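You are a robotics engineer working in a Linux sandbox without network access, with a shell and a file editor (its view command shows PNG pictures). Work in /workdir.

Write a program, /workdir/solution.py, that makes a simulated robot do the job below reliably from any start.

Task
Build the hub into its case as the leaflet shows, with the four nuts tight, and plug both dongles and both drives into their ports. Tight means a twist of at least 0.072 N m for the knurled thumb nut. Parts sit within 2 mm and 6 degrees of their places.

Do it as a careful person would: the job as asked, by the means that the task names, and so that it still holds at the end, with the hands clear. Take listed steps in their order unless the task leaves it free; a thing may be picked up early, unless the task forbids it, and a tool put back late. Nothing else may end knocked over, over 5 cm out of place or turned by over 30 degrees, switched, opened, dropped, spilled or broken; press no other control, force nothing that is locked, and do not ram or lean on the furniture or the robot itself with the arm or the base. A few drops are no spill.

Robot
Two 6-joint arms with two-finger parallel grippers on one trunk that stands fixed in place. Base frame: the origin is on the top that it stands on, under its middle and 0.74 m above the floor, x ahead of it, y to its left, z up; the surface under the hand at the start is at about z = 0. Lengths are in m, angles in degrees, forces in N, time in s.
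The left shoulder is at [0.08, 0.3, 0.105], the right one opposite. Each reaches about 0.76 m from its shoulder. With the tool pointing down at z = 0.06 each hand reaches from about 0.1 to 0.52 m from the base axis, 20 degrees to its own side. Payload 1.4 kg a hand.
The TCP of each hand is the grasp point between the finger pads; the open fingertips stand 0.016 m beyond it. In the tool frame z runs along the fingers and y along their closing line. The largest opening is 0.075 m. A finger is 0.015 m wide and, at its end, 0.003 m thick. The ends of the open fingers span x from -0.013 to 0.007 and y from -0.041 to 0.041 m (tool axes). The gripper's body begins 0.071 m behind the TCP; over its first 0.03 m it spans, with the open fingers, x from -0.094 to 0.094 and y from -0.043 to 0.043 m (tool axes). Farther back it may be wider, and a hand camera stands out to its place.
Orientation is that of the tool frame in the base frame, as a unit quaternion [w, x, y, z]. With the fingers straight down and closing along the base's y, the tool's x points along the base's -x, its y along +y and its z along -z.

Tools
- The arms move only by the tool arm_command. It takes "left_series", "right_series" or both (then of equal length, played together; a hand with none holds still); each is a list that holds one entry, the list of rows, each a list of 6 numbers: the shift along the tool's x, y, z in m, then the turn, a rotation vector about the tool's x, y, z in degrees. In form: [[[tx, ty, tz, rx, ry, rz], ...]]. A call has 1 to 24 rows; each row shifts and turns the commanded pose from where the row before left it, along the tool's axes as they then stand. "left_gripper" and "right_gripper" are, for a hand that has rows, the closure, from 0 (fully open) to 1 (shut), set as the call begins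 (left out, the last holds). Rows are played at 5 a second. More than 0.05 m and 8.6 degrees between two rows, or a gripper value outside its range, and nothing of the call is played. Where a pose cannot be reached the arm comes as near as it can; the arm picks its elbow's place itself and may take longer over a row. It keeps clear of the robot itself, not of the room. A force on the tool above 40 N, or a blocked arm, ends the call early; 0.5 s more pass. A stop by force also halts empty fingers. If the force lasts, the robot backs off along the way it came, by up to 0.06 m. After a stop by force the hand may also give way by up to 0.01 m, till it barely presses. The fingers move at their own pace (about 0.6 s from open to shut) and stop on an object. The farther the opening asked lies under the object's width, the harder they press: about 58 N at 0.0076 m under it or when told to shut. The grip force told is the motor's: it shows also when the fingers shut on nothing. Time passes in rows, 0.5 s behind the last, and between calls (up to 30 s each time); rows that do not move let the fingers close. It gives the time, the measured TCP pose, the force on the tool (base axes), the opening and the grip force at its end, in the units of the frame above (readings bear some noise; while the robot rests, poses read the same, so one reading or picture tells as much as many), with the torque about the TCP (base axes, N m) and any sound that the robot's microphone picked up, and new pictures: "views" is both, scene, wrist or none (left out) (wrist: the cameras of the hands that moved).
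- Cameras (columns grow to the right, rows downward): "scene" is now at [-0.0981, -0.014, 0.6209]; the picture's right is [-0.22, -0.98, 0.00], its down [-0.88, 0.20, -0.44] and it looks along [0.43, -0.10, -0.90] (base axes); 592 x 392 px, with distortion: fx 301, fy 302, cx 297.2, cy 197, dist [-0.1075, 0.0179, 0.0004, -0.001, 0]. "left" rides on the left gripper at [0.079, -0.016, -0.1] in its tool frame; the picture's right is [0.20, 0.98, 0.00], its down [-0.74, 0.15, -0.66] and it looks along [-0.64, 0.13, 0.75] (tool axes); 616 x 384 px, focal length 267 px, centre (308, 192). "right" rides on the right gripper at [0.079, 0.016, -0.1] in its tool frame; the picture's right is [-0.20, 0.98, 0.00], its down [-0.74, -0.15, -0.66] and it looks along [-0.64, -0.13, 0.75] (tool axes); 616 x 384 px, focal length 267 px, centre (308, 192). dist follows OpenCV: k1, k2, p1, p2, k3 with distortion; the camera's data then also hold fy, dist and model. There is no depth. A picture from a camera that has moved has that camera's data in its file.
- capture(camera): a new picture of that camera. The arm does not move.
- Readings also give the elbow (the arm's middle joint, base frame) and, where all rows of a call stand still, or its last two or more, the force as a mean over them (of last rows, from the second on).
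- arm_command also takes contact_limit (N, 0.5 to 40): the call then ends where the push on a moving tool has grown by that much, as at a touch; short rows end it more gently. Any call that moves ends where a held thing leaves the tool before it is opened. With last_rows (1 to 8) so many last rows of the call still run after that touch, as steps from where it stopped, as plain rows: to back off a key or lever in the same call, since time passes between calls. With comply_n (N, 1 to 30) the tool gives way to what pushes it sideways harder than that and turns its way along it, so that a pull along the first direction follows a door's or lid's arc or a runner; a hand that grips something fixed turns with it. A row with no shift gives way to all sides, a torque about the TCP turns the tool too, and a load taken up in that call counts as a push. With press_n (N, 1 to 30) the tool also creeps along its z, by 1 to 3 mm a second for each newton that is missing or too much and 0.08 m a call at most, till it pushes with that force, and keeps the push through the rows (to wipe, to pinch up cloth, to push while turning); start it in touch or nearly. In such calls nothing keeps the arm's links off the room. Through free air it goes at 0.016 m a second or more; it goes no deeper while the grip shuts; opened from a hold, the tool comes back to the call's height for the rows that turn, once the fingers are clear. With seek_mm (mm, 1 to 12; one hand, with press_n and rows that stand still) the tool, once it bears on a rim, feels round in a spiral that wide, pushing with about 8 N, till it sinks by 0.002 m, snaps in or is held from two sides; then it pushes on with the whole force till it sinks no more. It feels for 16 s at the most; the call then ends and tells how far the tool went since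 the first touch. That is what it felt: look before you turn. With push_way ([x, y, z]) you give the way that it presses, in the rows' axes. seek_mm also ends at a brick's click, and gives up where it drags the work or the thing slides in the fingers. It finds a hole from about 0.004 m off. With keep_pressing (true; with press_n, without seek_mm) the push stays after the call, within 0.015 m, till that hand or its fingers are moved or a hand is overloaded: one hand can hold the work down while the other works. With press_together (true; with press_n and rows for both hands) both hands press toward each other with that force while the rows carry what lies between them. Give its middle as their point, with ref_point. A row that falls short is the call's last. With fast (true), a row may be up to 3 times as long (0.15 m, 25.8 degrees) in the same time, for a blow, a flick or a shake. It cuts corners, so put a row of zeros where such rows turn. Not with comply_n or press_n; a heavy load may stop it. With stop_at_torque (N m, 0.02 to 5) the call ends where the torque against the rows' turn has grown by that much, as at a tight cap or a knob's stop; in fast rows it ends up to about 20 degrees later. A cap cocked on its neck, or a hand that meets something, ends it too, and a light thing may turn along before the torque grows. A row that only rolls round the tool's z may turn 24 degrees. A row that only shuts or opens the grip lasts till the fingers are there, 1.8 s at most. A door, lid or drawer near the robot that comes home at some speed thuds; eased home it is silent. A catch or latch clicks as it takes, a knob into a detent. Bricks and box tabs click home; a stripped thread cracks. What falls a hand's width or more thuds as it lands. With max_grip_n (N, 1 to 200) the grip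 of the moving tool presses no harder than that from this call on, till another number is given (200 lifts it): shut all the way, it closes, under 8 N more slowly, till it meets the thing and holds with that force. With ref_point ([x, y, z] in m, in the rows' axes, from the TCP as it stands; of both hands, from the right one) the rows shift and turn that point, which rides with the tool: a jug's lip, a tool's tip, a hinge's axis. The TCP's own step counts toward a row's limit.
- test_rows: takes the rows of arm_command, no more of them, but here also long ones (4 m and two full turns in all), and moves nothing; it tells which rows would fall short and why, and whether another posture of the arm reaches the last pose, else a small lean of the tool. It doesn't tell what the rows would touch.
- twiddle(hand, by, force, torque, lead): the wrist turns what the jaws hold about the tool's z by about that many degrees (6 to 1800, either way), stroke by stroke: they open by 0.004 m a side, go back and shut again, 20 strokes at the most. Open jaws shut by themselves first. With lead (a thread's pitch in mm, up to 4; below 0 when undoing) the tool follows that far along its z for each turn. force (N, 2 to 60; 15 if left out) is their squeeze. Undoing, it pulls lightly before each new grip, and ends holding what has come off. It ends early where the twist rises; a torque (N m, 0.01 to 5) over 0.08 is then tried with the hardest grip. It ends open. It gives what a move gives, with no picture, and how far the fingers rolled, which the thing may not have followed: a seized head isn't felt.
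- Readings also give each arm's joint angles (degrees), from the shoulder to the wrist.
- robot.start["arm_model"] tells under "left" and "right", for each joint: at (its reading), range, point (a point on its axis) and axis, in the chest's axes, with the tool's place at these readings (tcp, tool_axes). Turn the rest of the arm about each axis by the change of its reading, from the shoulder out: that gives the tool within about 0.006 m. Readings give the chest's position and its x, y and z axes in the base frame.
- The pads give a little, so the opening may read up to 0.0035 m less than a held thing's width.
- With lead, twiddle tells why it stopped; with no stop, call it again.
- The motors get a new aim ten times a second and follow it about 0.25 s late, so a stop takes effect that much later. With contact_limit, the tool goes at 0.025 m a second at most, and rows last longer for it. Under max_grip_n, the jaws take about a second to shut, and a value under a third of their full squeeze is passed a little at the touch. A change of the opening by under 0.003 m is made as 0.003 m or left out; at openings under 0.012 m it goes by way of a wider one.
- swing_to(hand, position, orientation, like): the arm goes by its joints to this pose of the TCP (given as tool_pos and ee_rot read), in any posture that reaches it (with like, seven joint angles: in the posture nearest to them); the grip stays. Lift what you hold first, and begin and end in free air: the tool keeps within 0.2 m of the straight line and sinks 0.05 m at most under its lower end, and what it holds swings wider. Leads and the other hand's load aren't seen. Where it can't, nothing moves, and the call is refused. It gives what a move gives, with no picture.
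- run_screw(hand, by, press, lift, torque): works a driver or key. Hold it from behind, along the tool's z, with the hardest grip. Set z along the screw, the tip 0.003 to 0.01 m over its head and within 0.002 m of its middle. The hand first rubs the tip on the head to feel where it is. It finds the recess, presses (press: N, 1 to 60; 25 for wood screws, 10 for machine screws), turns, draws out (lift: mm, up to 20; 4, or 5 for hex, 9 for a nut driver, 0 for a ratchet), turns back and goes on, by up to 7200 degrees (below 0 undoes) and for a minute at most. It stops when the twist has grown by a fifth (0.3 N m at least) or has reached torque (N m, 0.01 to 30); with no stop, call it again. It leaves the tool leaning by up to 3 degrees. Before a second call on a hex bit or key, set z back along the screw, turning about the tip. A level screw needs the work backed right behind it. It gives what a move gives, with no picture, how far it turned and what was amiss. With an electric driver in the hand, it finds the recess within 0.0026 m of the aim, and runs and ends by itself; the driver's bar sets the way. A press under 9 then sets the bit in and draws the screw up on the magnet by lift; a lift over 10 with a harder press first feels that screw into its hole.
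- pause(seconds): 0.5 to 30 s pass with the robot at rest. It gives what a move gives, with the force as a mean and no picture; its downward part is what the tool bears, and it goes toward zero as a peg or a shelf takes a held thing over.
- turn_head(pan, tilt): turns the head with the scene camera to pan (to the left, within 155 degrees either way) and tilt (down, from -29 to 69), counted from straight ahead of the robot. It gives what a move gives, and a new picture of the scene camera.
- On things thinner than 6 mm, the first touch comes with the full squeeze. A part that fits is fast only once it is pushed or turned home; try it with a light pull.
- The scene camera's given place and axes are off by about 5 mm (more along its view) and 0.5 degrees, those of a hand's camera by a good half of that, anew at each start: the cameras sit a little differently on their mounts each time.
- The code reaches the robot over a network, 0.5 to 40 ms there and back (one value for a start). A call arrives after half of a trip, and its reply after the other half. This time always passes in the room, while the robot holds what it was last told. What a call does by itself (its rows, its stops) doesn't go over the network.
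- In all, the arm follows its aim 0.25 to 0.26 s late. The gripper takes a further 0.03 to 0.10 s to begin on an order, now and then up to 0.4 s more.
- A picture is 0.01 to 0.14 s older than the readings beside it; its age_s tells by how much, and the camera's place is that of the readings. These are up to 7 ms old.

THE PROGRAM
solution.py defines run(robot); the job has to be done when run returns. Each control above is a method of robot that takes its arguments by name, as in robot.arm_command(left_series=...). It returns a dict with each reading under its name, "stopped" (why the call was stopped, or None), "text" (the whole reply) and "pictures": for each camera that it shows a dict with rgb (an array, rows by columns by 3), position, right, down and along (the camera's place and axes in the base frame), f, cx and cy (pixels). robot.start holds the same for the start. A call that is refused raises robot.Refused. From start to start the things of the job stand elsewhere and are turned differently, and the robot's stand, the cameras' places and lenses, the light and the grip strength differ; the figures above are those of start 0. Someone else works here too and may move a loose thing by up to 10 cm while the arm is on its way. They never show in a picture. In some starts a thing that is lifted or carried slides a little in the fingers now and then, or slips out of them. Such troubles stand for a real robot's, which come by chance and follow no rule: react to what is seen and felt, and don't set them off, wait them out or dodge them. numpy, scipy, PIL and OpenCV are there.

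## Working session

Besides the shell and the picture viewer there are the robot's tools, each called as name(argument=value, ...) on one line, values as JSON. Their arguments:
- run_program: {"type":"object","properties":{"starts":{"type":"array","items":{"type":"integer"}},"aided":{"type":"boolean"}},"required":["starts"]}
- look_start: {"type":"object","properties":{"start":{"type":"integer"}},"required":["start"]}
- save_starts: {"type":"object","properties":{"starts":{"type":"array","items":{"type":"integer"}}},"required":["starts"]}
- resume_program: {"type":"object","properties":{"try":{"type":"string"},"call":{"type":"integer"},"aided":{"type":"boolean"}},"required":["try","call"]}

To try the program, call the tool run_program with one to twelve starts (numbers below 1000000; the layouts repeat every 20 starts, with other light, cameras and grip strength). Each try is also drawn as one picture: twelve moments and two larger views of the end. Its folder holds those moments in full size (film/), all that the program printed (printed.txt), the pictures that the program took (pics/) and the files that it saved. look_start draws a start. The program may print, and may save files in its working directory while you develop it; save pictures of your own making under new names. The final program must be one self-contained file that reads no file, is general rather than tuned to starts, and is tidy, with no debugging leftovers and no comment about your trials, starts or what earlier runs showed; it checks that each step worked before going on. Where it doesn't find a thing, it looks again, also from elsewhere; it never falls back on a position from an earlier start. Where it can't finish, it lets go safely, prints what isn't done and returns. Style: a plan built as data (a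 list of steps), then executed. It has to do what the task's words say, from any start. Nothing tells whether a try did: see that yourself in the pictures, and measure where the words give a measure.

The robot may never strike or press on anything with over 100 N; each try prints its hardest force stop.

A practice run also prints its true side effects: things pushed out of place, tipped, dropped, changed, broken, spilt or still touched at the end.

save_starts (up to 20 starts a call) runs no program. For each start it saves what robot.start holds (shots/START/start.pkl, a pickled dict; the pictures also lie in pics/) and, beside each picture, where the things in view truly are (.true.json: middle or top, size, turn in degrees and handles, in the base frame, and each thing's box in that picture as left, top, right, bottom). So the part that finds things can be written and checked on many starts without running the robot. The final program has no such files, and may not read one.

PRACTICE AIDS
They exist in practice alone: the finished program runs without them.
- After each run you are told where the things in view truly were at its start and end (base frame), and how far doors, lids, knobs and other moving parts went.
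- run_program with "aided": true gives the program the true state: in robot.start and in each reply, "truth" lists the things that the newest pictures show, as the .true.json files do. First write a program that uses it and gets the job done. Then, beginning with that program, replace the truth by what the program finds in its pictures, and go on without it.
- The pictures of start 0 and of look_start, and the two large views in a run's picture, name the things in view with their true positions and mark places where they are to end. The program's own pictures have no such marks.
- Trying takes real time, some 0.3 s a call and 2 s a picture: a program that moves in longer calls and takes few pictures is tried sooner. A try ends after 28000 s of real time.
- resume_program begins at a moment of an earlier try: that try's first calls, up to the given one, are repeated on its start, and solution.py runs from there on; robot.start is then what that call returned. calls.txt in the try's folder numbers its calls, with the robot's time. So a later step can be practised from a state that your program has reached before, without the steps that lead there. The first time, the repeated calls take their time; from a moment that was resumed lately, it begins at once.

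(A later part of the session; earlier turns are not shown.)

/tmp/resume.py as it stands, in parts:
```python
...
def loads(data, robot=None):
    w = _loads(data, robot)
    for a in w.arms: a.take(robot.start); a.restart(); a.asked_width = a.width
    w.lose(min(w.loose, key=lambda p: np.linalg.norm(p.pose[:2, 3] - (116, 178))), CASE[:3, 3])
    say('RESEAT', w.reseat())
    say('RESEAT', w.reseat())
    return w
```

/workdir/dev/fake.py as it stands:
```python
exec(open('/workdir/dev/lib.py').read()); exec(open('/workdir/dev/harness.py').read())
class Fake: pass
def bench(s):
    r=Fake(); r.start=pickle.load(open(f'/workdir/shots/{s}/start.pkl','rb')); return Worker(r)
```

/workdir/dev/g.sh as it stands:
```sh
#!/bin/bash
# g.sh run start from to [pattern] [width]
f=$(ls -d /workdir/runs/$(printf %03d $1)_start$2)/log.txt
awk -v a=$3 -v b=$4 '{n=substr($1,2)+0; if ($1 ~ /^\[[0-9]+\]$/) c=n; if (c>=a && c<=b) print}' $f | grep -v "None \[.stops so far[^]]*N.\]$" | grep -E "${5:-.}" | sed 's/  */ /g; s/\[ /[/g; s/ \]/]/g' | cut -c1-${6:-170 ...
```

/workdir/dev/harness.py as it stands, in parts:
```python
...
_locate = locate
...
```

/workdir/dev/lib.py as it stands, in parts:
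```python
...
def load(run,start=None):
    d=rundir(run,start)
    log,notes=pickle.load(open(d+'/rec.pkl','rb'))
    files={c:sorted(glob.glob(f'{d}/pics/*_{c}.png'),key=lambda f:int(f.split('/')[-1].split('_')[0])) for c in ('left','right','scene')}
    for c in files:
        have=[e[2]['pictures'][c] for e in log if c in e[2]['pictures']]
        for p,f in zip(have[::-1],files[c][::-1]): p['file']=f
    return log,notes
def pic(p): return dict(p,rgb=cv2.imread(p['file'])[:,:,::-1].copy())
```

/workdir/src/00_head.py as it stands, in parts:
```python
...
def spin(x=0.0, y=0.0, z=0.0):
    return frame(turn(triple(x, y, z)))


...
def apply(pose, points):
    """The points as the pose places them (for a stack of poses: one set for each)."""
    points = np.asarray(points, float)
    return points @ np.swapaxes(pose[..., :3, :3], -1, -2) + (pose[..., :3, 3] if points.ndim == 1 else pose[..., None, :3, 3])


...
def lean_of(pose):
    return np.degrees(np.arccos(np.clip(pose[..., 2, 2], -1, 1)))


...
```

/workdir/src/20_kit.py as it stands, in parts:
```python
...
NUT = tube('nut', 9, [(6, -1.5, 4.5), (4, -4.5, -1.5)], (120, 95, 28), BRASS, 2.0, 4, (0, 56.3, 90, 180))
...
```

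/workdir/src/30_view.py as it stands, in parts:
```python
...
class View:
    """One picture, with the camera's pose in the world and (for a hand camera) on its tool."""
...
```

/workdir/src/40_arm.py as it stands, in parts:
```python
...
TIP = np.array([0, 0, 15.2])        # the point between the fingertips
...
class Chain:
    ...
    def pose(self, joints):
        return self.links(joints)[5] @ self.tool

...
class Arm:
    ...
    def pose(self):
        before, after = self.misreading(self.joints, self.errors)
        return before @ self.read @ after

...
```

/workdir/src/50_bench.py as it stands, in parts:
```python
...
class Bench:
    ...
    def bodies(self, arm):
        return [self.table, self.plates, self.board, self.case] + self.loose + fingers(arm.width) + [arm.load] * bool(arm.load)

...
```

```bash
cd /workdir; dev/g.sh 52 248 705 2000 '.' 130 | grep -vE "view|look|settle|propped|locate|load note" | head -70; echo; dev/g.sh 52 253 843 2000 '.' 130 | grep -vE "view|look|settle|propped|load note" | head -40
```

```text
[705] sits [0.67 -0.06 -1.6] miss [-0.07 1.05 0.72] reach 380.7
[711] INJECT nut [6.79 -17.78 67.]
[713] grip 8.0 10.3 28.8
[713] INJECT NOT NOTICED
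[719] ! arm_command stopped in row 6 (left hand): the held thing left the tool; the commanded pose is now the measured one ['stopp
[719] TROUBLE in approach : the nut has slipped out of the fingers
[719] RETRY the nut has slipped out of the fingers
[724] case leans 0.19 0.0 0.73 [0.25 -0.26 0.49 -0.03 0.19 -0.25]
[733] identify nut [10.87 -23.92 60.65] 0.52 0.0 [12.21 -24.97 60.65] 0.0
[744] identify nut [22.95 -17.17 42.13] 0.26 56.3 [10.17 -10.76 37.32] -76.88
[754] identify nut [1.14 -84.74 19.34] 0.0
[763] identify nut [69.08 -12.29 18.5] 0.0
[773] identify nut [61.13 -67.16 14.75] 0.0
[784] identify nut [37.14 -54.45 22.71] 0.0
[800] identify nut [45.95 -39.95 21.31] 0.0
[809] identify nut [68.29 20.36 18.85] 0.0
[820] identify nut [66.61 -31.01 16.94] 0.0
[835] identify nut [65.38 -56.5 16.68] 0.0
[845] pick nut right [119.79 -212.82 14.75] lean 0.0 yaw,tilt [-0. 5.] -> [13.4 -23.4 60.6] [150. 5.] merit -13.43
[855] grip 8 10.3 29.5
[857] sits [-0.06 0.03 -0.35] miss [-0.12 0.12 -0.03] reach 423.85
[868] approached [-0.16 -0.27 -3.05] trim [-2.24 0.08 -8.9]
[868] peck 0.0 0.0
[869] pecked 0 [-0.31 -0.36 -7.14] [1.19 2.81 8.7]
[869] TROUBLE in screw : something is in the way of the nut
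[869] RETRY something is in the way of the nut
[878] grip 18.3 18.4 0.1
[882] case leans 0.22 -90.0 0.76 [0.27 -0.11 0.33 0.18 -0.13 -0.39]
[890] identify nut [40.86 -16.05 30.81] 0.0
[899] identify nut [15.35 -19.43 60.65] 0.56 0.0 [14.66 -22.25 60.65] 0.0
[914] identify nut [-5.28 -34.97 40.2] 0.38 56.3 [7.43 -18.72 37.32] 106.48
[940] identify nut [-18.16 -45.27 21.92] 0.0
[965] pick nut left [-123.82 -75.32 14.75] lean 0.0 yaw,tilt [-60. 0.] -> [13.4 -23.4 60.6] [8.57 0.] merit -6.66
[976] grip 8 10.8 28.1
[978] sits [-0.25 -0.04 -0.78] miss [-0.16 0.56 0.67] reach 308.66
[989] approached [-0.28 0.1 -3.15] trim [-2.93 2.64 -7.93]
[989] peck 0.0 0.0
[990] pecked 0 [-0.32 0.13 -6.48] [1.1 -0.2 10.6]
[990] TROUBLE in screw : something is in the way of the nut
[990] RETRY something is in the way of the nut
[990] ENDED something is in the way of the nut
[990] cpu 462.04

[844] locate nut note 191 share 0.87 n 42 [12.76 -23.71 60.41] [-0.33 -0.09 -0.19 0. 0. 0.]
[844] confirm 0.87 42 [-0.33 -0.09 -0.19]
[844] CHECKPOINT 13
[844] STEP 13 screw nut [23.4 23.4 29.1]
[844] pick nut left [92.28 256.08 6.] lean 90.0 yaw,tilt [-121.73 -30.] -> [-125. 75. 18.29] [-60. 38.] merit -10.17
[849] locate nut note 193 share 0.45 n 19 [90.33 254.94 6.] [-1.06 0. -1.99 -0. 0.9 0.]
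[849] locate nut note 194 share 0.76 n 22 [91.82 254.3 6.] [0.55 -0. 1.76 0. -0.3 -0.]
[854] TROUBLE in pick : the hand does not get down to the nut
[854] RETRY the hand does not get down to the nut
[860] case leans 0.38 90.0 0.75 [0.33 -0.28 0.17 -0.36 -0.13 -1.04]
[860] pick nut left [91.82 254.3 6.] lean 90.0 yaw,tilt [57.97 34.] -> [-125. 75. 17.52] [-180. -38.] merit -13.11
[863] locate nut note 197 share 0.8 n 47 [90.71 252.26 6.] [0.14 0. -2.32 0. 1.75 0.]
[863] locate nut note 198 share 0.83 n 73 [92.32 254.67 6.] [0.23 0. -0.58 0. -1.02 -0.]
[867] grip 8 10.7 14.6
[869] sits [1.33 -0.08 -1.23] miss [0.71 -0.41 -0.05] reach 427.05
[877] grip 18.7 18.5 0.0
[878] pick nut right [-124.2 73.89 14.75] lean 0.0 yaw,tilt [60. 0.] -> [13.4 23.4 60.6] [133.44 0.] merit -5.1
[885] locate nut note 204 share 0.76 n 51 [-123.61 74.89 14.75] [0.98 0.61 0. 0. 0. 0.]
[885] locate nut note 205 share 0.89 n 60 [-124.66 73.43 14.75] [-0.45 0.48 0. 0. 0. 0.]
[890] grip 8 10.7 22.3
[892] sits [-0.2 0. -0.92] miss [0.12 -0.21 0.43] reach 331.11
[897] INJECT nut [4.09 12.19 65.78]
[899] grip 8.0 10.7 13.4
[899] INJECT NOT NOTICED
[902] approached [0.27 0.11 -0.31] trim [-1.83 0. -2.33]
[902] peck 0.0 0.0
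[903] pecked 0 [-0.26 -0.15 -3.56] [2.5 2.6 6.5]
[903] TROUBLE in screw : something is in the way of the nut
[903] RETRY something is in the way of the nut
[905] ! arm_command stopped in row 4 (right hand): the held thing left the tool; the commanded pose is now the measured one ['stop
[905] TROUBLE in clear_hands : the nut has slipped out of the fingers
[905] RETRY the nut has slipped out of the fingers
[905] ENDED the nut has slipped out of the fingers
[905] cpu 143.62
```

```bash
cd /workdir; dev/g.sh 52 236 900 2000 '.' 150 | grep -vE "view|look|settle" | head -40; for s in 236 237 238 239 240 241 242 243 248 253; do echo -n "$s: "; awk '/STEP 1[0-3] /{printf " |"} /STEP 1[0-3] /{on=1} on&&/ peck /{printf " P"} on&&/pecked [123] /{printf "r"}' runs/052_start$s/log.txt; echo; done
```

```text
[902] load note 218 share 0.55 n 44 [0.11 0. 13.38] [-0.01 -0.08 -0.01 -0. 0. -0.]
[903] INJECT nut [4.63 13.39 68.68]
[905] TROUBLE in grip : the nut has slipped out of the fingers
[905] RETRY the nut has slipped out of the fingers
[911] case leans 1.9 -0.0 0.82 [-0.51 0.28 0.97 0.96 1.64 -1.07]
[927] propped 0.0 0.0
[927] identify nut [-13.67 278.91 4.55] 0.0
[936] identify nut [7.28 15.66 60.65] 1.03 0.0 [4.47 13.95 60.65] 0.0
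[936] pick nut left [4.47 13.95 60.65] lean 0.0 yaw,tilt [45. 0.] -> [13.4 23.4 60.6] [60. 0.] merit -7.53
[942] locate nut note 231 share 0.61 n 43 [5.73 15.53 60.65] [1.26 -1.58 0. 0. 0. 0.]
[942] locate nut note 232 share 0.32 n 47 [4.47 13.95 60.65] [0. 0. 0. 0. 0. 0.]
[942] TROUBLE in pick : the nut is not where it was
[942] RETRY the nut is not where it was
[947] case leans 1.33 90.0 0.77 [0.38 -0.02 0.48 -1.17 -0.63 -0.57]
[955] identify nut [3.64 11.82 60.65] 1.05 0.0 [4.45 13.9 60.65] 0.0
[955] pick nut left [4.45 13.9 60.65] lean 0.0 yaw,tilt [-150. 0.] -> [13.4 23.4 60.6] [60. 0.] merit -10.6
[959] locate nut note 239 share 0.58 n 45 [3.18 12.58 60.65] [-1.27 1.33 0. 0. 0. 0.]
[959] locate nut note 240 share 0.43 n 43 [4.66 14.04 60.65] [0.21 0.13 0. 0. 0. 0.]
[959] TROUBLE in pick : the nut is not where it was
[959] RETRY the nut is not where it was
[959] ENDED the nut is not where it was
[959] cpu 267.9
236:  | P | P | P |
237:  | P | P | P | P
238:  | P | P | P | P
239:  | P | P | P | P
240:  | P | P | P | P
241:  | P | P | P
242:  | P | P | P | P
243:  | P | P | P | P
248:  | P | P | P P
253:  | P | P | P | P
```

```bash
cd /workdir; cat dev/v.py | head -40; ls runs/052_start236 | head; cat src/20_kit.py | sed -n 1,106p
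```

```text
"""v.py half scale cols run:start:note[n],note.. ...   zoomed overlays round the fingertips (n: no overlay; b: both)"""
exec(open('/workdir/dev/fake.py').read())
def note_view(log,n):
    w=loads(n['state']); arm=[a for a in w.arms if a.side==n['side']][0]
    v=View(pic(log[n['call']][2]['pictures'][n['side']]),n['pose'],n['mount']); v.bodies=w.bodies(arm); return w,arm,v
if __name__=='__main__':
    half,scale,cols=int(sys.argv[1]),float(sys.argv[2]),int(sys.argv[3]); ims=[]; labels=[]
    for arg in sys.argv[4:]:
        r,s,ns=arg.split(':'); log,notes=load(int(r),int(s))
        for a in ns.split(','):
            n=notes[int(a.rstrip('nb'))]; w,arm,v=note_view(log,n)
            for B in [None] if a.endswith('n') else [None,v.bodies] if a.endswith('b') else [v.bodies]:
                ims.append(zoom(v,apply(v.pose@inv(v.mount),TIP+(-8,0,6)),half,scale,B) if half else overlay(v,B,scale=scale)); labels.append(f'{s}:{a}')
    sheet(ims,cols,'/tmp/s.png',labels=labels)
calls.txt
film
film.png
log.txt
pics
printed.txt
rec.pkl
solution.py
state_0_100.bin
state_10_457.bin
# ---------------------------------------------------------------- the kit

GREEN, WOOD, TABLE, WHITE = (88, 128, 100), (140, 105, 65), (165, 155, 138), (165, 165, 158)
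BLACK, AMBER, STEEL, GLASS = (44, 44, 48), (165, 124, 45), (160, 160, 160), (78, 112, 132)
RED, BLUE, BRASS, IVORY = (158, 66, 55), (48, 82, 140), (170, 130, 45), (225, 222, 205)
QUADRANTS = list(itertools.product(SIGNS, SIGNS))
BOARD = np.array([150.0, 220.0])    # half its size
MAT = 10.2                          # height of its top
FLOOR, LID = 31.5, 56.1             # heights of the case bottom's top face and of the fitted cover's
CASE = shift(-10, 0, FLOOR)         # the middle of the case bottom's top face, in its nest
POSTS = [(23.4 * a, 23.4 * b) for a, b in QUADRANTS]
POST_TIP = 28.5                     # over the case bottom


class Kind:
    """A sort of part: its shape about the point where it is gripped, and how it may be gripped.

    `widths` are its sizes along the axes on which the fingers may close. The fingertips go `depth` under that point,
    and the jaws are told to close to `squeeze` under its width. `rests` are the leans of its z axis at which it stays.
    Some of its `core` has to come between the fingers.
    """

    def __init__(self, name, colour, solids, widths, depth, squeeze, rests=(0,)):
        self.name, self.colour, self.widths, self.depth, self.squeeze = name, colour, widths, depth, squeeze
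        self.solids = self.dim = self.shaded = self.lying = solids  # as it looks upright, under the hand, in it, and on its side
        self.points = np.vstack([solid.dotted(5) for solid in solids] + [solid.points for solid in solids])
        self.radius, self.core = np.linalg.norm(self.points, axis=1).max(), self.points
        self.rests, self.heights = np.array(rests), -apply(spin(x=rests), self.points)[..., 2].min(1)
        self.is_round, self.flips, self.front = len(rests) > 1, len(rests) == 2, None


def tube(name, length, sections, dark, light, depth, squeeze, rests):
    """A round part with a bore, from sections of (radius, bottom, top)."""
    def solids(side, end):
        return ([prism(ring(radius), low, high, side, top=end, bottom=end) for radius, low, high in sections]
                + [prism(ring(1.5, count=12), -length / 2 - 0.05, length / 2 + 0.05, np.multiply(end, 0.35))])
    kind = Kind(name, light, solids(dark, light), {0: 2 * sections[0][0], 2: length}, depth, squeeze, rests)
    kind.dim, kind.shaded, kind.lying = solids(dark, dark), solids(dark, np.multiply(light, 0.45)), solids(light, dark)
    kind.core = np.outer(np.linspace(-length / 2, length / 2, 13), UP)
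    return kind


def plug(name, length, width, colour):
    """A USB plug along x with a label on its back, gripped 8 mm from its rear end."""
    front = length - 8
    solids = [soft_box((-8, front), (-width / 2, width / 2), (-3.5, 3.5), 1.5, colour),
              box((-4, -0.6), (-2.6, 2.6), (3.45, 3.55), STEEL), box((front, front + 12), (-6, 6), (2.05, 2.25), STEEL),
              box((front, front + 11.9), (-5.9, 5.9), (-2.25, 2.05), STEEL, sharp=False)]
    kind = Kind(name, colour, solids, {1: width}, 3.5, 9)
    kind.front = front
    return kind


SHORT = tube('short spacer', 8, [(3.75, -4, 4)], (112, 46, 38), RED, 2.0, 5, (0, 90))
LONG = tube('long spacer', 12, [(3.75, -6, 6)], (140, 143, 125), IVORY, 0.0, 5, (0, 90))
NUT = tube('nut', 9, [(6, -1.5, 4.5), (4, -4.5, -1.5)], (120, 95, 28), BRASS, 2.0, 4, (0, 56.3, 90, 180))
HUB = Kind('hub', AMBER,
           [prism(rounded(27, 2.5), -0.8, 0.8, AMBER), box((-27, -18), (-4, 4), (0.8, 4.8), AMBER, top=STEEL, sharp=False),
            box((-20, 20), (-12, 12), (0.8, 6), AMBER, sharp=False)]
           + [box((11.85 * a - 6.8, 11.85 * a + 6.8), (13 * b, 27 * b), (0.8, 6.5), AMBER, top=STEEL) for a, b in QUADRANTS],
           {0: 54, 1: 54}, 4.5, 4)
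COVER = Kind('cover', GLASS, [prism(rounded(29, 3), -1.5, 1.5, GLASS)], {0: 58, 1: 58}, 4.5, 4)
DONGLE = plug('dongle', 20, 14.8, BLACK)
RED_DRIVE = plug('red drive', 44, 15.9, RED)
BLUE_DRIVE = plug('blue drive', 44, 15.9, BLUE)

# The parts for which the board has a stand, and how they lie there.
PEGS = list(itertools.product((-115, -72), (-141, -105, 105, 141)))
STANDS = ([(SHORT, shift(x, y, 19)) for x, y in PEGS[:4]]
          + [(HUB, shift(0, 135, 24.8)), (COVER, shift(0, -135, 25.5))]
          + [(kind, shift(82 - kind.front, y, 22.5))
             for kind, y in ((DONGLE, 110), (DONGLE, -110), (BLUE_DRIVE, 155), (RED_DRIVE, -155))])
SPARE_STANDS = [(LONG, shift(x, y, 21)) for x, y in PEGS[4:]]


class Part(Body):
    def __init__(self, kind, pose):
        super().__init__(kind.lying if abs(pose[2, 2]) < 0.85 else kind.solids, pose)
        self.kind = kind

    def hold(self, pose):
        self.pose, self.held, self.solids = pose, True, self.kind.shaded


def make_board():
    """The board with its nest, pegs and stands; first the slab, whose edge is bevelled."""
    slab = [(a * (BOARD[0] - inset), b * (BOARD[1] - inset), z) for a, b in QUADRANTS for inset, z in ((2.5, MAT - 0.05), (0, 7), (0, 0))]
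    solids = [Solid(slab, WOOD, sharp=False), box((-147.5, 147.5), (-217.4, 217.4), (MAT - 0.05, MAT), GREEN),
              box((-45.8, 25.8), (-35.8, 35.8), (MAT, 25.9), WHITE),
              box((-16.7, 16.7), (118.3, 151.7), (MAT, 24), WHITE), box((-16.7, 16.7), (-151, -119), (MAT, 24), WHITE)]
    for a, b in QUADRANTS:
        solids.append(box((-10 + 18.3 * a, -10 + 35.8 * a), (31.6 * b, 35.8 * b), (25.9, 29.8), WHITE))
        solids.append(box((-10 + 31.6 * a, -10 + 35.8 * a), (18.3 * b, 31.3 * b), (25.9, 29.8), WHITE))
    for x, y in PEGS:
        solids += [prism(ring(3.3, x, y, 16), MAT, 15, WHITE), prism(ring(1.5, x, y, 8), 15, 19, WHITE, sharp=False)]
    for b in SIGNS:
        solids += [box((x, 80.8), (b * y - 4.9, b * y + 4.9), (MAT, 19), WHITE) for x, y in ((39.2, 155), (63.4, 110))]
    return Body(solids)


def make_case():
    posts = [Solid([(*point, z) for radius, z in ((1.5, 0), (1.5, POST_TIP - 2), (0.5, POST_TIP)) for point in ring(radius, x, y, 12)],
                   (130, 135, 130), sharp=False) for x, y in POSTS]
    return Body([prism(rounded(31, 3), -5.5, 0, BLACK)] + posts, CASE)
```

```bash
cd /workdir; grep -l "slipped out" runs/*/log.txt | while read f; do if ! grep -q INJECT $f; then echo $f $(grep -c "RETRY.*slipped out" $f) $(grep "RETRY.*slipped out" $f | head -3 | sed 's/RETRY the//; s/has slipped out of the fingers//' | tr '\n' ' '); fi; done | tail -30; ls runs | wc -l
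```

```text
runs/029_start21/log.txt 1 [805] nut
runs/030_start33/log.txt 1 [938] nut
runs/032_start23/log.txt 1 [1054] dongle
runs/032_start26/log.txt 1 [218] short spacer
runs/032_start29/log.txt 1 [127] short spacer
runs/032_start31/log.txt 1 [107] short spacer
runs/034_start26/log.txt 1 [251] short spacer
runs/034_start35/log.txt 1 [308] short spacer
runs/036_start28/log.txt 4 [160] short spacer [181] short spacer [208] short spacer
runs/036_start33/log.txt 1 [342] long spacer
runs/036_start35/log.txt 2 [196] short spacer [460] long spacer
runs/036_start38/log.txt 1 [170] short spacer
215
```

```bash
cd /workdir; OMP_NUM_THREADS=1 timeout 200 python3 dev/v.py 70 3 3 52:236:231b,239b 2>&1 | tail -3; tail -12 runs/052_start236/printed.txt | cut -c1-200
```

```text
[348] RETRY the long spacer is not well taken
[380] RETRY the hand does not get down to the long spacer
[905] RETRY the nut has slipped out of the fingers
[942] RETRY the nut is not where it was
[959] RETRY the nut is not where it was
[959] ENDED the nut is not where it was
[886] STEP 13 screw nut [23.4 23.4 29.1]
```

View /tmp/s.png

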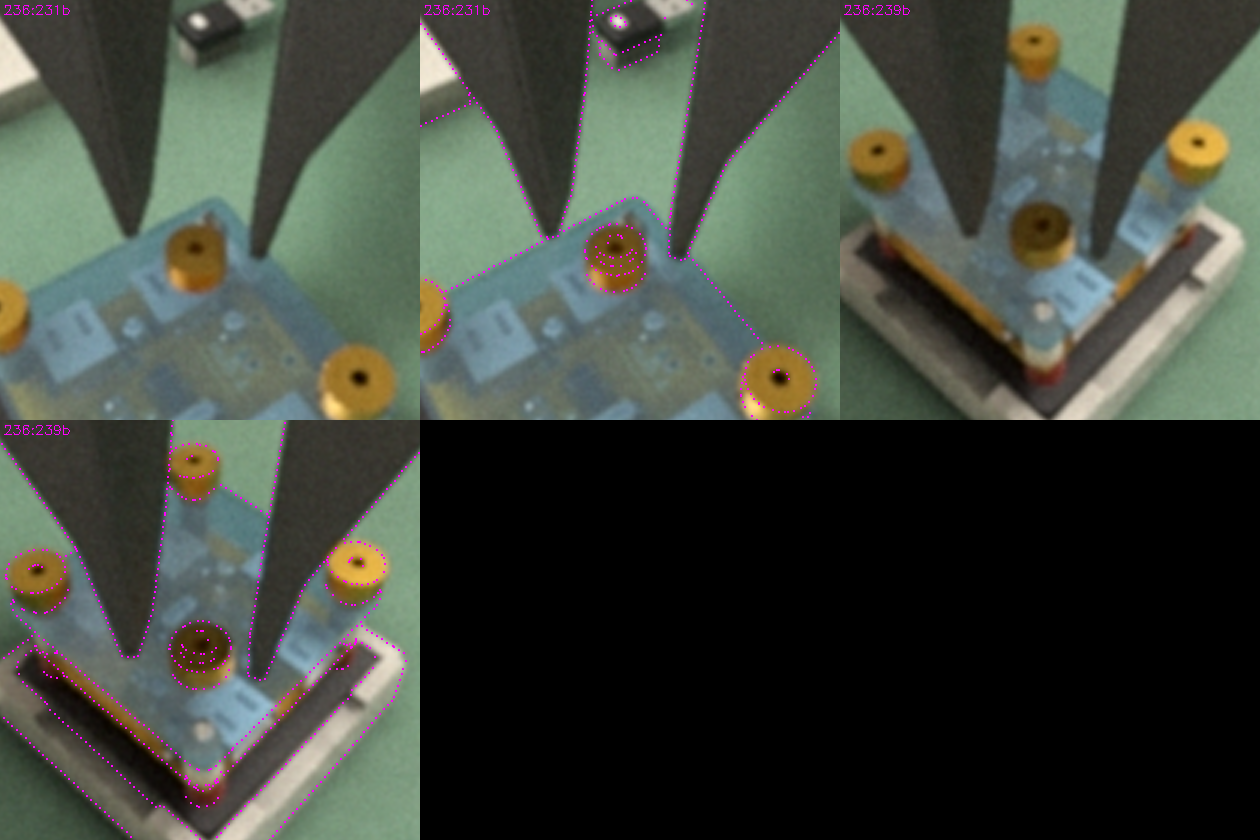

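```bash
cd /workdir; cat dev/build.sh; ls dev; grep -n "def locate" -A14 dev/harness.py | head -60; grep -n "def note" -A14 dev/harness.py
```

```text
#!/bin/bash
# dev/build.sh [final | extra dev files ...]
cd /workdir
if [ "$1" = final ]; then cat src/*.py | grep -v '^ *say(' > solution.py; else cat src/*.py <(echo; echo) dev/harness.py "$@" > solution.py; fi
python -m py_compile solution.py && wc -l solution.py
armfit.py
ba.py
base.py
bias.py
build.sh
calls.py
cap.py
case.py
cmds.py
colours.py
conf.py
crops.py
ed.py
edge.py
edge2.py
fake.py
g.sh
good.py
harness.py
held.py
ident.py
kin.py
kitfit.py
lay.py
lib.py
onpost.py
pk.py
pk2.py
pk3.py
plans.py
plugfit.py
push.py
rec.py
refit.py
resume.sh
sheet.py
standid.py
susp.py
tr.py
track.py
twists.py
twists2.py
v.py
where.py
widen.py
wig.py
x_app.py
x_capture.py
x_drop.py
x_fault.py
x_hook.py
x_off.py
x_pin.py
x_push.py
x_rub.py
x_selfcol.py
x_settle.py
x_stiff.py
x_survey.py
x_truthfind.py
71:def locate(view, part, *a):
72-    f = _locate(view, part, *a)
73-    import sys
74-    if REC is not None and sys._getframe(1).f_code.co_name in ('lies_as_known', 'confirm'):
75-        self = sys._getframe(1 + (sys._getframe(1).f_code.co_name == 'lies_as_known')).f_locals['self']; arm = [a for a in self.arms if a.mount is view.mount][0]
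76-        say('    locate', part.kind.name, 'note', len(REC.notes), 'share', f.share, 'n', len(f.good), part.pose[:3, 3], _moved(f))
77-        keep = self.loose; self.loose = keep + [part] * (part not in keep); snap(self, arm, view, 'locate'); self.loose = keep
78-    return f
79-def _loaded(self, r, arm, view, *a, **k):
80-    f = r; say('    load', 'note', len(REC.notes), 'share', f.share, 'n', len(f.good), arm.load and arm.load.pose[:3, 3], _moved(f)); snap(self, arm, view, 'load')
81-wrap(Worker, 'check_load', after=_loaded)
82-def _yt(T): return np.array([heading(-T[:3, 0]), np.degrees(np.arctan2(-T[2, 0], -T[2, 2]))])
83-wrap(Worker, 'pick', before=lambda s, m: say('  pick', m.part.kind.name, m.arm.side, m.part.pose[:3, 3], 'lean', lean_of(m.part.pose), 'yaw,tilt', _yt(m.part.pose @ m.grasp), '->', m.goal[:3, 3], _yt(m.goal @ m.grasp), 'merit', m.merit))
84-wrap(Arm, 'approach', after=lambda s, r, goal, *a, **k: say('    approached', s.miss(goal), 'trim', s.trim))
85-wrap(Arm, 'grip', after=lambda s, r, w, *a, **k: say('    grip', w, s.width, REC.log[-1][2][s.side + '_finger_force']))
```

```bash
cd /workdir; cat src/30_view.py
```

```text
# ---------------------------------------------------------------- pictures


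def tone(rgb):
    """Log brightness and two log colour ratios: their differences do not depend on the light."""
    logs = np.log(np.asarray(rgb, np.float32) + 12)
    return np.stack([logs.mean(-1), logs[..., 0] - logs[..., 1], logs[..., 2] - logs[..., 1]], -1)


GAMMA = 2.0
TONE_TRUST = 1 / np.array([0.3, 0.12, 0.12]) ** 2


class Outline:
    """Points on the visible edges of bodies, each with the change of tone expected across it."""

    def __init__(self, owner, points, along, contrast, side):
        self.owner, self.points, self.along, self.contrast, self.side = owner, points, along, contrast, side

    def pick(self, keep):
        return Outline(*(field[keep] for field in (self.owner, self.points, self.along, self.contrast, self.side)))


class View:
    """One picture, with the camera's pose in the world and (for a hand camera) on its tool."""

    def __init__(self, picture, pose=None, mount=None):
        self.rgb = np.asarray(picture['rgb'], np.float32)
        self.size = np.array(self.rgb.shape[1::-1])
        self.focal = np.array([picture['f'], picture.get('fy', picture['f'])])
        self.centre = np.array([picture['cx'], picture['cy']]) - 0.5
        if np.any(picture.get('dist', 0)):
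            lens = np.array([[self.focal[0], 0, self.centre[0]], [0, self.focal[1], self.centre[1]], [0, 0, 1]])
            self.rgb = cv2.undistort(self.rgb, lens, np.array(picture['dist'], float))
        axes = Rotation.from_matrix(np.c_[picture['right'], picture['down'], picture['along']]).as_matrix()
        self.given = frame(axes, 1000 * np.array(picture['position']))
        self.pose = self.given if pose is None else pose
        self.mount, self.placed, self.bodies = mount, False, []

    def relative(self, body):
        return inv(self.mount if body.held else self.pose) @ body.pose

    def pixels(self, points):
        return points[..., :2] / np.maximum(points[..., 2:], 1e-3) * self.focal + self.centre

    def rays(self, pixels):
        return np.concatenate([(pixels - self.centre) / self.focal, np.ones(pixels.shape[:-1] + (1,))], -1)

    def on_level(self, pixels, height):
        """Where the pixels' rays meet a level plane."""
        rays = self.rays(pixels) @ self.pose[:3, :3].T
        return self.pose[:3, 3] + rays * (height - self.pose[2, 3]) / np.minimum(rays[..., 2:], -1e-6)

    def inside(self, pixels, margin=0):
        return np.all((pixels >= margin) & (pixels <= self.size - 1 - margin), axis=-1)

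    def sample(self, pixels, image=None):
        pixels = pixels.astype(np.float32)
        image = self.rgb if image is None else image
        return cv2.remap(image, pixels[..., 0], pixels[..., 1], cv2.INTER_LINEAR, borderMode=cv2.BORDER_REPLICATE)

    def cast(self, bodies, pixels):
        """Depth, colour and index of the body that the model shows at each pixel."""
        depth, colour, owner = np.full(len(pixels), np.inf), np.zeros((len(pixels), 3)), np.full(len(pixels), -1)
        rays, (u, v) = self.rays(pixels), pixels.T.copy()
        for index, body in enumerate(bodies):
            pose = self.relative(body)
            origin = inv(pose)[:3, 3]
            for solid in body.solids:
                corners = apply(pose, solid.points)
                if corners[:, 2].max() < 1:
                    continue
                near = np.arange(len(pixels))
                if corners[:, 2].min() > 1:
                    spots = self.pixels(corners)
                    (left, top), (right, bottom) = spots.min(0), spots.max(0)
                    near = np.flatnonzero((u >= left) & (u <= right) & (v >= top) & (v <= bottom))
                if len(near):
                    found, paint = solid.cast(origin, rays[near] @ pose[:3, :3])
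                    nearer = found < depth[near]
                    near = near[nearer]
                    depth[near], colour[near], owner[near] = found[nearer], paint[nearer], index
        return depth, colour, owner

    def outline(self, bodies, wanted, spacing=3.0, gap=2.0):
        """The edges of the `wanted` bodies that should show clearly, given all `bodies`."""
        parts = []
        for index, body in enumerate(bodies):
            if body not in wanted:
                continue
            pose = self.relative(body)
            origin = inv(pose)[:3, 3]
            ends = []
            for solid in body.solids:
                if solid.sharp:
                    front = (solid.planes[:, :3] @ origin + solid.planes[:, 3] > 0)[solid.sides]
                    ends.append(solid.ends[(front[:, 0] != front[:, 1]) | (front.all(1) & solid.painted)])
            if not ends:
                continue
            ends = np.concatenate(ends)
            along = ends[:, 1] - ends[:, 0]
            cuts = np.ceil(np.linalg.norm(along, axis=1) / 12).astype(int)
            edge = np.repeat(np.arange(len(ends)), cuts)
            along = along[edge] / cuts[edge, None]
            first = ends[edge, 0] + along * (np.arange(len(edge)) - (np.cumsum(cuts) - cuts)[edge])[:, None]
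            a, b = apply(pose, first), apply(pose, first + along)
            length = np.linalg.norm(self.pixels(a) - self.pixels(b), axis=1)
            length *= (np.minimum(a[:, 2], b[:, 2]) > 15) & self.inside(self.pixels((a + b) / 2), -40)
            total = np.cumsum(length)
            marks = np.arange(spacing / 2, total[-1], spacing)
            edge = np.searchsorted(total, marks)
            points = first[edge] + along[edge] * (1 - (total[edge] - marks) / length[edge])[:, None]
            parts.append((np.full(len(edge), index), points, unit(along[edge])))
        if not parts:
            parts = [(np.zeros(0, int), np.zeros((0, 3)), np.zeros((0, 3)))]
        owner, points, along = (np.concatenate(field) for field in zip(*parts))
        line = Outline(owner, points, along, np.zeros((len(owner), 3)), np.ones(len(owner)))
        spots, normals, placed = self.place(bodies, line)
        offsets = np.array([-gap, -0.3, 0.3, gap])
        probes = spots[:, None] + offsets[:, None] * normals[:, None]
        depth, colour, _ = self.cast(bodies, probes.reshape(-1, 2))
        depth, colour = depth.reshape(-1, 4) - placed[:, 2:], colour.reshape(-1, 4, 3)
        line.contrast = tone(colour[:, 2]) - tone(colour[:, 1])
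        line.side = np.where(np.abs(depth[:, 1]) < np.abs(depth[:, 2]), 1.0, -1.0)
        seen = (depth[:, 1:3].min(1) > -1.5) & (np.abs(depth[:, 1:3]).min(1) < 2.5) & np.isfinite(depth).all(1)
        clean = np.all((colour[:, 0] == colour[:, 1]) & (colour[:, 2] == colour[:, 3]), axis=1)
        return line.pick(seen & clean & (line.contrast ** 2 @ TONE_TRUST > 1.35) & self.inside(spots, 3))

    def place(self, bodies, line):
        """Where the outline's points fall in the picture, the normals there, and the points in camera axes."""
        poses = np.array([self.relative(body) for body in bodies])[line.owner]
        points = np.einsum('nij,nj->ni', poses[:, :3, :3], line.points) + poses[:, :3, 3]
        spots = self.pixels(points)
        tangent = unit(self.pixels(points + 0.1 * np.einsum('nij,nj->ni', poses[:, :3, :3], line.along)) - spots)
        return spots, tangent[:, ::-1] * (1, -1), points

    def edges(self, spots, normals, contrast, reach):
        """How far along each normal the expected edge lies, and how clear it is (0 to 1)."""
        if not len(spots):
            return np.zeros(0), np.zeros(0)
        steps = np.arange(-reach - 3, reach + 3.01, 0.5)
        probes = spots[:, None] + steps[:, None] * normals[:, None]
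        aside = (normals[:, ::-1] * (0.7, -0.7))[:, None]
        profile = (self.sample(probes - aside) + self.sample(probes + aside)) / 2
        tones = tone(profile)
        change = tones[:, 8:-4] - tones[:, 4:-8]
        match = np.einsum('nsk,nk->ns', change, contrast * TONE_TRUST) / (contrast ** 2 @ TONE_TRUST)[:, None]
        peak = np.zeros(match.shape, bool)
        peak[:, 1:-1] = (match[:, 1:-1] >= match[:, :-2]) & (match[:, 1:-1] > match[:, 2:])
        merit = np.clip(match, 0, 0.6) * peak * np.exp(-0.5 * (steps[6:-6] / reach) ** 2)
        best, rows = merit.argmax(1), np.arange(len(spots))
        window = np.maximum(profile[rows[:, None], best[:, None] + np.arange(2, 11)], 0) ** GAMMA
        slope = np.einsum('nsk,nk->ns', np.diff(window, axis=1), window[:, -2] - window[:, 1])
        slope = np.maximum(slope - 0.2 * slope.max(1, keepdims=True), 0) + 1e-9
        offset = steps[best + 6] + slope @ np.arange(-1.75, 2, 0.5) / slope.sum(1)
        clear = np.clip(match[rows, best] * peak[rows, best] / 0.3 - 0.4, 0, 1)
        return offset, clear * self.inside(spots + offset[:, None] * normals, 2)

    def agreement(self, spots, normals, contrast, blur):
        """How well the picture shows the expected edges at spots (trials by points), up to 1 for each."""
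        tones = tone(cv2.GaussianBlur(self.rgb, (0, 0), blur))
        change = self.sample(spots + 1.7 * blur * normals, tones) - self.sample(spots - 1.7 * blur * normals, tones)
        match = np.einsum('tnk,nk->tn', change, contrast * TONE_TRUST) / (contrast ** 2 @ TONE_TRUST)
        return np.clip(match / 0.6, -0.3, 1) * self.inside(spots, 2)


class Fit:
    """Moves the view or bodies until the outlines of the `wanted` bodies lie on the edges in the picture.

    `free` maps each thing that may move to how far it may be off: six deviations along and about its own
    axes, or several mixtures of these as columns. `values` holds the moves found, in units of these deviations.
    """

    def __init__(self, view, bodies, wanted, free, reaches=(3, 2, 1.5), search=(), spacing=3.0, gap=1.5):
        self.view, self.bodies, self.wanted, self.gap = view, bodies, wanted, gap
        self.poses = {thing: thing.pose for thing in free}
        self.roots = [spread if np.ndim(spread) == 2 else np.diag(spread)[:, np.flatnonzero(spread)] for spread in free.values()]
        self.values = np.zeros(sum(root.shape[1] for root in self.roots))
        if search:
            self.search(search)
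        for reach in reaches:
            self.refine(reach, spacing)

    def put(self, values):
        first = 0
        for (thing, pose), root in zip(self.poses.items(), self.roots):
            thing.pose = pose @ twist(root @ values[first:first + root.shape[1]])
            first += root.shape[1]

    def undo(self):
        self.put(0 * self.values)

    def linearise(self, spacing):
        """The outline, its spots and normals in the picture, and how the spots move with the values."""
        line = self.view.outline(self.bodies, self.wanted, spacing, self.gap)
        spots, normals, _ = self.view.place(self.bodies, line)
        slopes = np.zeros((len(self.values),) + spots.shape)
        for k, nudge in enumerate(0.01 * np.eye(len(self.values))):
            self.put(self.values + nudge)
            slopes[k] = (self.view.place(self.bodies, line)[0] - spots) / 0.01
        self.put(self.values)
        return line, spots, normals, slopes

    def search(self, blurs, trials=3000):
        """Tries many values, ever closer round the best ones, on ever sharper pictures."""
        line, spots, normals, slopes = self.linearise(2.0)
        if not len(spots):
            return
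        some = slice(None, None, len(spots) // 150 + 1)
        spots, normals, contrast, slopes = spots[some], normals[some], line.contrast[some], slopes[:, some]
        effect, ways = np.linalg.eigh(np.einsum('ank,bnk->ab', slopes, slopes) / len(spots))
        dice, best, stride = np.random.default_rng(0), np.zeros((1, len(effect))), np.full(len(effect), 1.3)
        for blur in blurs:
            tried = best[dice.integers(len(best), size=trials)] + (dice.normal(size=(trials, len(effect))) * stride) @ ways.T
            tried = np.vstack([best, tried])
            score = self.view.agreement(spots + np.tensordot(tried, slopes, 1), normals, contrast, blur).mean(1)
            best = tried[np.argsort(0.004 * (tried ** 2).sum(1) - score)[:12]]
            stride = np.minimum(0.5, 0.6 * blur / np.sqrt(np.abs(effect) + 1e-9))
        self.values = best[0]
        self.put(self.values)

    def refine(self, reach, spacing):
        line, spots, normals, slopes = self.linearise(spacing)
        offset, clear = self.view.edges(spots, normals, line.contrast, reach)
        slopes = np.einsum('ank,nk->na', slopes, normals)
        step = np.zeros(len(self.values))
        for scale in np.geomspace(reach, max(reach / 4, 0.45), 6):
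            weight = clear / (1 + ((offset - slopes @ step) / scale) ** 2) ** 2 / 0.5 ** 2 * spacing / 3
            information = (slopes.T * weight) @ slopes + np.eye(len(step))
            step = np.linalg.solve(information, (slopes.T * weight) @ offset - self.values)
        self.values, self.covariance = self.values + step, np.linalg.inv(information)
        self.put(self.values)
        self.owner, self.good = line.owner, (np.abs(offset - slopes @ step) < 0.8) & (clear > 0.3)
        self.share = self.good.sum() / (len(self.good) + 3)
        self.holds = self.share >= min(0.4, 0.2 + 20 / (len(self.good) + 3))
```

```bash
cd /workdir; cat dev/fake.py | head -40; sed -n 1,70p dev/harness.py
```

```text
exec(open('/workdir/dev/lib.py').read()); exec(open('/workdir/dev/harness.py').read())
class Fake: pass
def bench(s):
    r=Fake(); r.start=pickle.load(open(f'/workdir/shots/{s}/start.pkl','rb')); return Worker(r)


# ================================================================ development harness
import pickle as _pk, io as _io, base64 as _b64, zlib as _zl, time as _time, traceback as _tb
np.set_printoptions(precision=2, suppress=True, linewidth=200)
_G = globals()
_NAMES = ['Solid', 'Body', 'Part', 'Kind', 'Arm', 'Chain', 'Bench', 'Worker', 'View', 'Move', 'SHORT', 'LONG', 'NUT', 'HUB', 'COVER', 'DONGLE', 'RED_DRIVE', 'BLUE_DRIVE']
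def _table():
    t = {n: _G[n] for n in _NAMES}
    for n in _NAMES[10:]: t[n + '.s'] = _G[n].solids
    for s in SIGNS: t['F%d' % s] = FINGERS[s]
    return t
def dumps(obj):
    ids = {id(v): k for k, v in _table().items()}
    class P(_pk.Pickler):
        def persistent_id(s, o):
            if type(o).__name__ in ('Rec', 'Fake'): return 'robot'
            return ids.get(id(o))
    f = _io.BytesIO(); P(f).dump(obj); return _zl.compress(f.getvalue())
def loads(data, robot=None):
    t = dict(_table(), robot=robot)
    class U(_pk.Unpickler):
        def persistent_load(s, k): return t[k]
    w = U(_io.BytesIO(_zl.decompress(data))).load(); [a.__dict__.setdefault(k, v) for a in w.arms for k, v in dict(mate=w.arms[a is w.arms[0]], push=np.zeros(3), heard='', sign=1 if a.side == 'left' else -1).items()]; return w
class Rec:
    def __init__(s, robot):
        s._r = robot; s.start = robot.start; s.Refused = robot.Refused
        s.log = [('start', {}, s._slim(robot.start))]; s.notes = []; s.lines = []; s.base = 0
    def _slim(s, r):
        d = dict(r); d['pictures'] = {k: {a: b for a, b in p.items() if a != 'rgb'} for k, p in r.get('pictures', {}).items()}
        return d
    def __getattr__(s, name):
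        f = getattr(s._r, name)
        def g(**k):
            r = f(**k); s.log.append((name, k, s._slim(r)))
            odd = [f'{key}: {r[key]}' for key in r if not key.startswith(('left_', 'right_', 'chest', 'head', 'left joints', 'right joints')) and key not in ('text', 'pictures', 'truth', 'clock', 'stopped', 'taken', 'stops so far')]
            if odd or r.get('stopped'): say('   !', name, r.get('stopped'), odd)
            return r
        return g
    def save(s):
        _pk.dump((s.log, s.notes), open('rec.pkl', 'wb')); open('log.txt', 'w').write('\n'.join(s.lines) + '\n')
REC = None
def say(*a):
    if REC is not None: REC.lines.append(f'[{REC.base + len(REC.log) - 1}] ' + ' '.join(str(round(float(x), 2)) if isinstance(x, (float, np.floating)) else str(x) for x in a))
def wrap(cls, name, before=None, after=None):
    if not hasattr(cls, name): return
    f = getattr(cls, name)
    def g(self, *a, **k):
        if REC is None: return f(self, *a, **k)
        if before: before(self, *a, **k)
        try: r = f(self, *a, **k)
        except Trouble as e:
            if not getattr(e, 'told', 0): say('  TROUBLE in', name, ':', e); e.told = 1
            raise
        if after: after(self, r, *a, **k)
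        return r
    setattr(cls, name, g)
LAST = {}
def _fit_done(self, r, view, bodies, wanted, free, *a, **k):
    LAST['fit'] = self
wrap(Fit, '__init__', after=_fit_done)
def _moved(fit):
    return ' '.join(str(twist_of(inv(p) @ t.pose)) for t, p in fit.poses.items())
def snap(self, arm, view, tag):
    last = max(i for i, e in enumerate(REC.log) if arm.side in e[2]['pictures'])
    REC.notes.append(dict(tag=tag, call=last, side=arm.side, pose=view.pose, mount=view.mount, state=dumps(self)))
def _looked(self, view, arm, *a, **k):
    f = LAST['fit']; say('    look', arm.side, 'note', len(REC.notes), 'placed' if view.placed else 'NOT PLACED', 'share', f.share, 'n', len(f.good), _moved(f)); snap(self, arm, view, 'look')
wrap(Bench, 'look', after=_looked)
_locate = locate
```

```bash
cd /workdir; cat > dev/looks.py <<'EOF'
exec(open('/workdir/dev/fake.py').read())
def note_view(log,n):
    w=loads(n['state']); arm=[a for a in w.arms if a.side==n['side']][0]
    v=View(pic(log[n['call']][2]['pictures'][n['side']]),n['pose'],n['mount']); v.bodies=w.bodies(arm); return w,arm,v
for s in sys.argv[2:]:
    log,notes=load(int(sys.argv[1]),int(s))
    for k,n in enumerate(notes[:-2]):
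        if n['tag']=='look' and notes[k+1]['tag']=='locate' and notes[k+2]['tag']=='locate' and notes[k+2]['call']==n['call']:
            w,arm,v=note_view(log,n)
            nuts=[p for p in w.loose if p.kind is NUT]
            if not nuts: continue
            tip=apply(arm.pose,TIP); part=min(nuts,key=lambda p:np.linalg.norm(p.pose[:2,3]-tip[:2])); p0=part.pose.copy(); out=[]
            for looks in ([NUT.dim],[NUT.dim,NUT.lying,NUT.shaded,NUT.solids]):
                row=[]
                for f in (180,0):
                    part.pose=p0@spin(x=f); fit=_locate(v,part,(3,3,0,0,0,9),looks); row+= [f'{fit.share:.2f}/{len(fit.good)}']
                out.append(' '.join(row)+' '+str((part.pose-p0)[:2,3]))
            print(s,k,round(float(lean_of(p0))),' | '.join(out),flush=True)
EOF
(OMP_NUM_THREADS=1 timeout 280 python3 dev/looks.py 52 236 237 238 239 240 > /tmp/a.txt 2>&1 &  OMP_NUM_THREADS=1 timeout 280 python3 dev/looks.py 52 241 242 243 248 253 > /tmp/b.txt 2>&1; wait); cat /tmp/a.txt /tmp/b.txt | sed 's/  */ /g' | awk '{split($4,a,"/"); split($5,b,"/"); n=split($0,h,"|"); split(h[2],g," "); split(g[1],c,"/"); split(g[2],d,"/"); if (b[1]-a[1]<0.08 || d[1]-c[1]<0.08 || d[1]-b[1]>0.1) print}' | head -50; cat /tmp/a.txt /tmp/b.txt | wc -l
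```

```text
236 193 0 0.79/50 0.87/51 [0.32 0.82] | 0.79/50 0.87/51 [0.32 0.82]
236 212 0 0.79/50 0.85/52 [-0.11 0.33] | 0.79/50 0.85/52 [-0.11 0.33]
236 230 0 0.61/43 0.32/47 [0. 0.] | 0.61/43 0.36/61 [0. 0.]
236 238 0 0.58/45 0.43/43 [0.21 0.13] | 0.58/45 0.43/43 [0.21 0.13]
238 166 0 0.82/48 0.85/51 [-0.79 -0.16] | 0.82/48 0.86/66 [-0.74 -0.14]
238 217 0 0.80/48 0.81/49 [0. 0.26] | 0.80/48 0.88/66 [0. 0.2]
239 255 90 0.00/42 0.00/43 [0. 0.] | 0.00/42 0.00/43 [0. 0.]
239 274 90 0.77/57 0.83/75 [ 0.7 -0.92] | 0.77/57 0.83/75 [ 0.7 -0.92]
240 255 0 0.00/0 0.00/0 [0. 0.] | 0.00/0 0.00/0 [0. 0.]
242 156 0 0.76/47 0.70/50 [ 0.09 -0.35] | 0.76/47 0.79/63 [ 0.14 -0.35]
242 216 0 0.76/52 0.73/52 [-0.27 -0.07] | 0.76/52 0.73/52 [-0.27 -0.07]
243 155 0 0.81/54 0.77/54 [-0.32 0.01] | 0.81/54 0.82/69 [-0.34 0.03]
243 175 0 0.80/52 0.84/54 [-0.17 0.78] | 0.80/52 0.84/54 [-0.17 0.78]
243 194 0 0.73/52 0.80/67 [-0.43 0.51] | 0.73/52 0.80/67 [-0.43 0.51]
243 214 90 0.64/50 0.71/66 [-0.14 0.52] | 0.64/50 0.71/66 [-0.14 0.52]
248 286 0 0.72/50 0.75/53 [-0.14 0.97] | 0.72/50 0.75/53 [-0.14 0.97]
253 132 0 0.81/51 0.89/53 [-0.08 0.01] | 0.81/51 0.89/53 [-0.08 0.01]
253 152 0 0.79/50 0.80/68 [-0.54 -0.46] | 0.79/50 0.80/68 [-0.54 -0.46]
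253 172 0 0.80/51 0.80/52 [-0.36 0.1 ] | 0.80/51 0.80/52 [-0.36 0.1 ]
253 196 90 0.80/47 0.83/73 [0.5 0.37] | 0.80/47 0.83/73 [0.5 0.37]
61
```

```bash
cd /workdir; OMP_NUM_THREADS=1 timeout 200 python3 dev/v.py 30 7 2 52:236:232b,240b 2>&1 | tail -3
```

```text
(no output)
```

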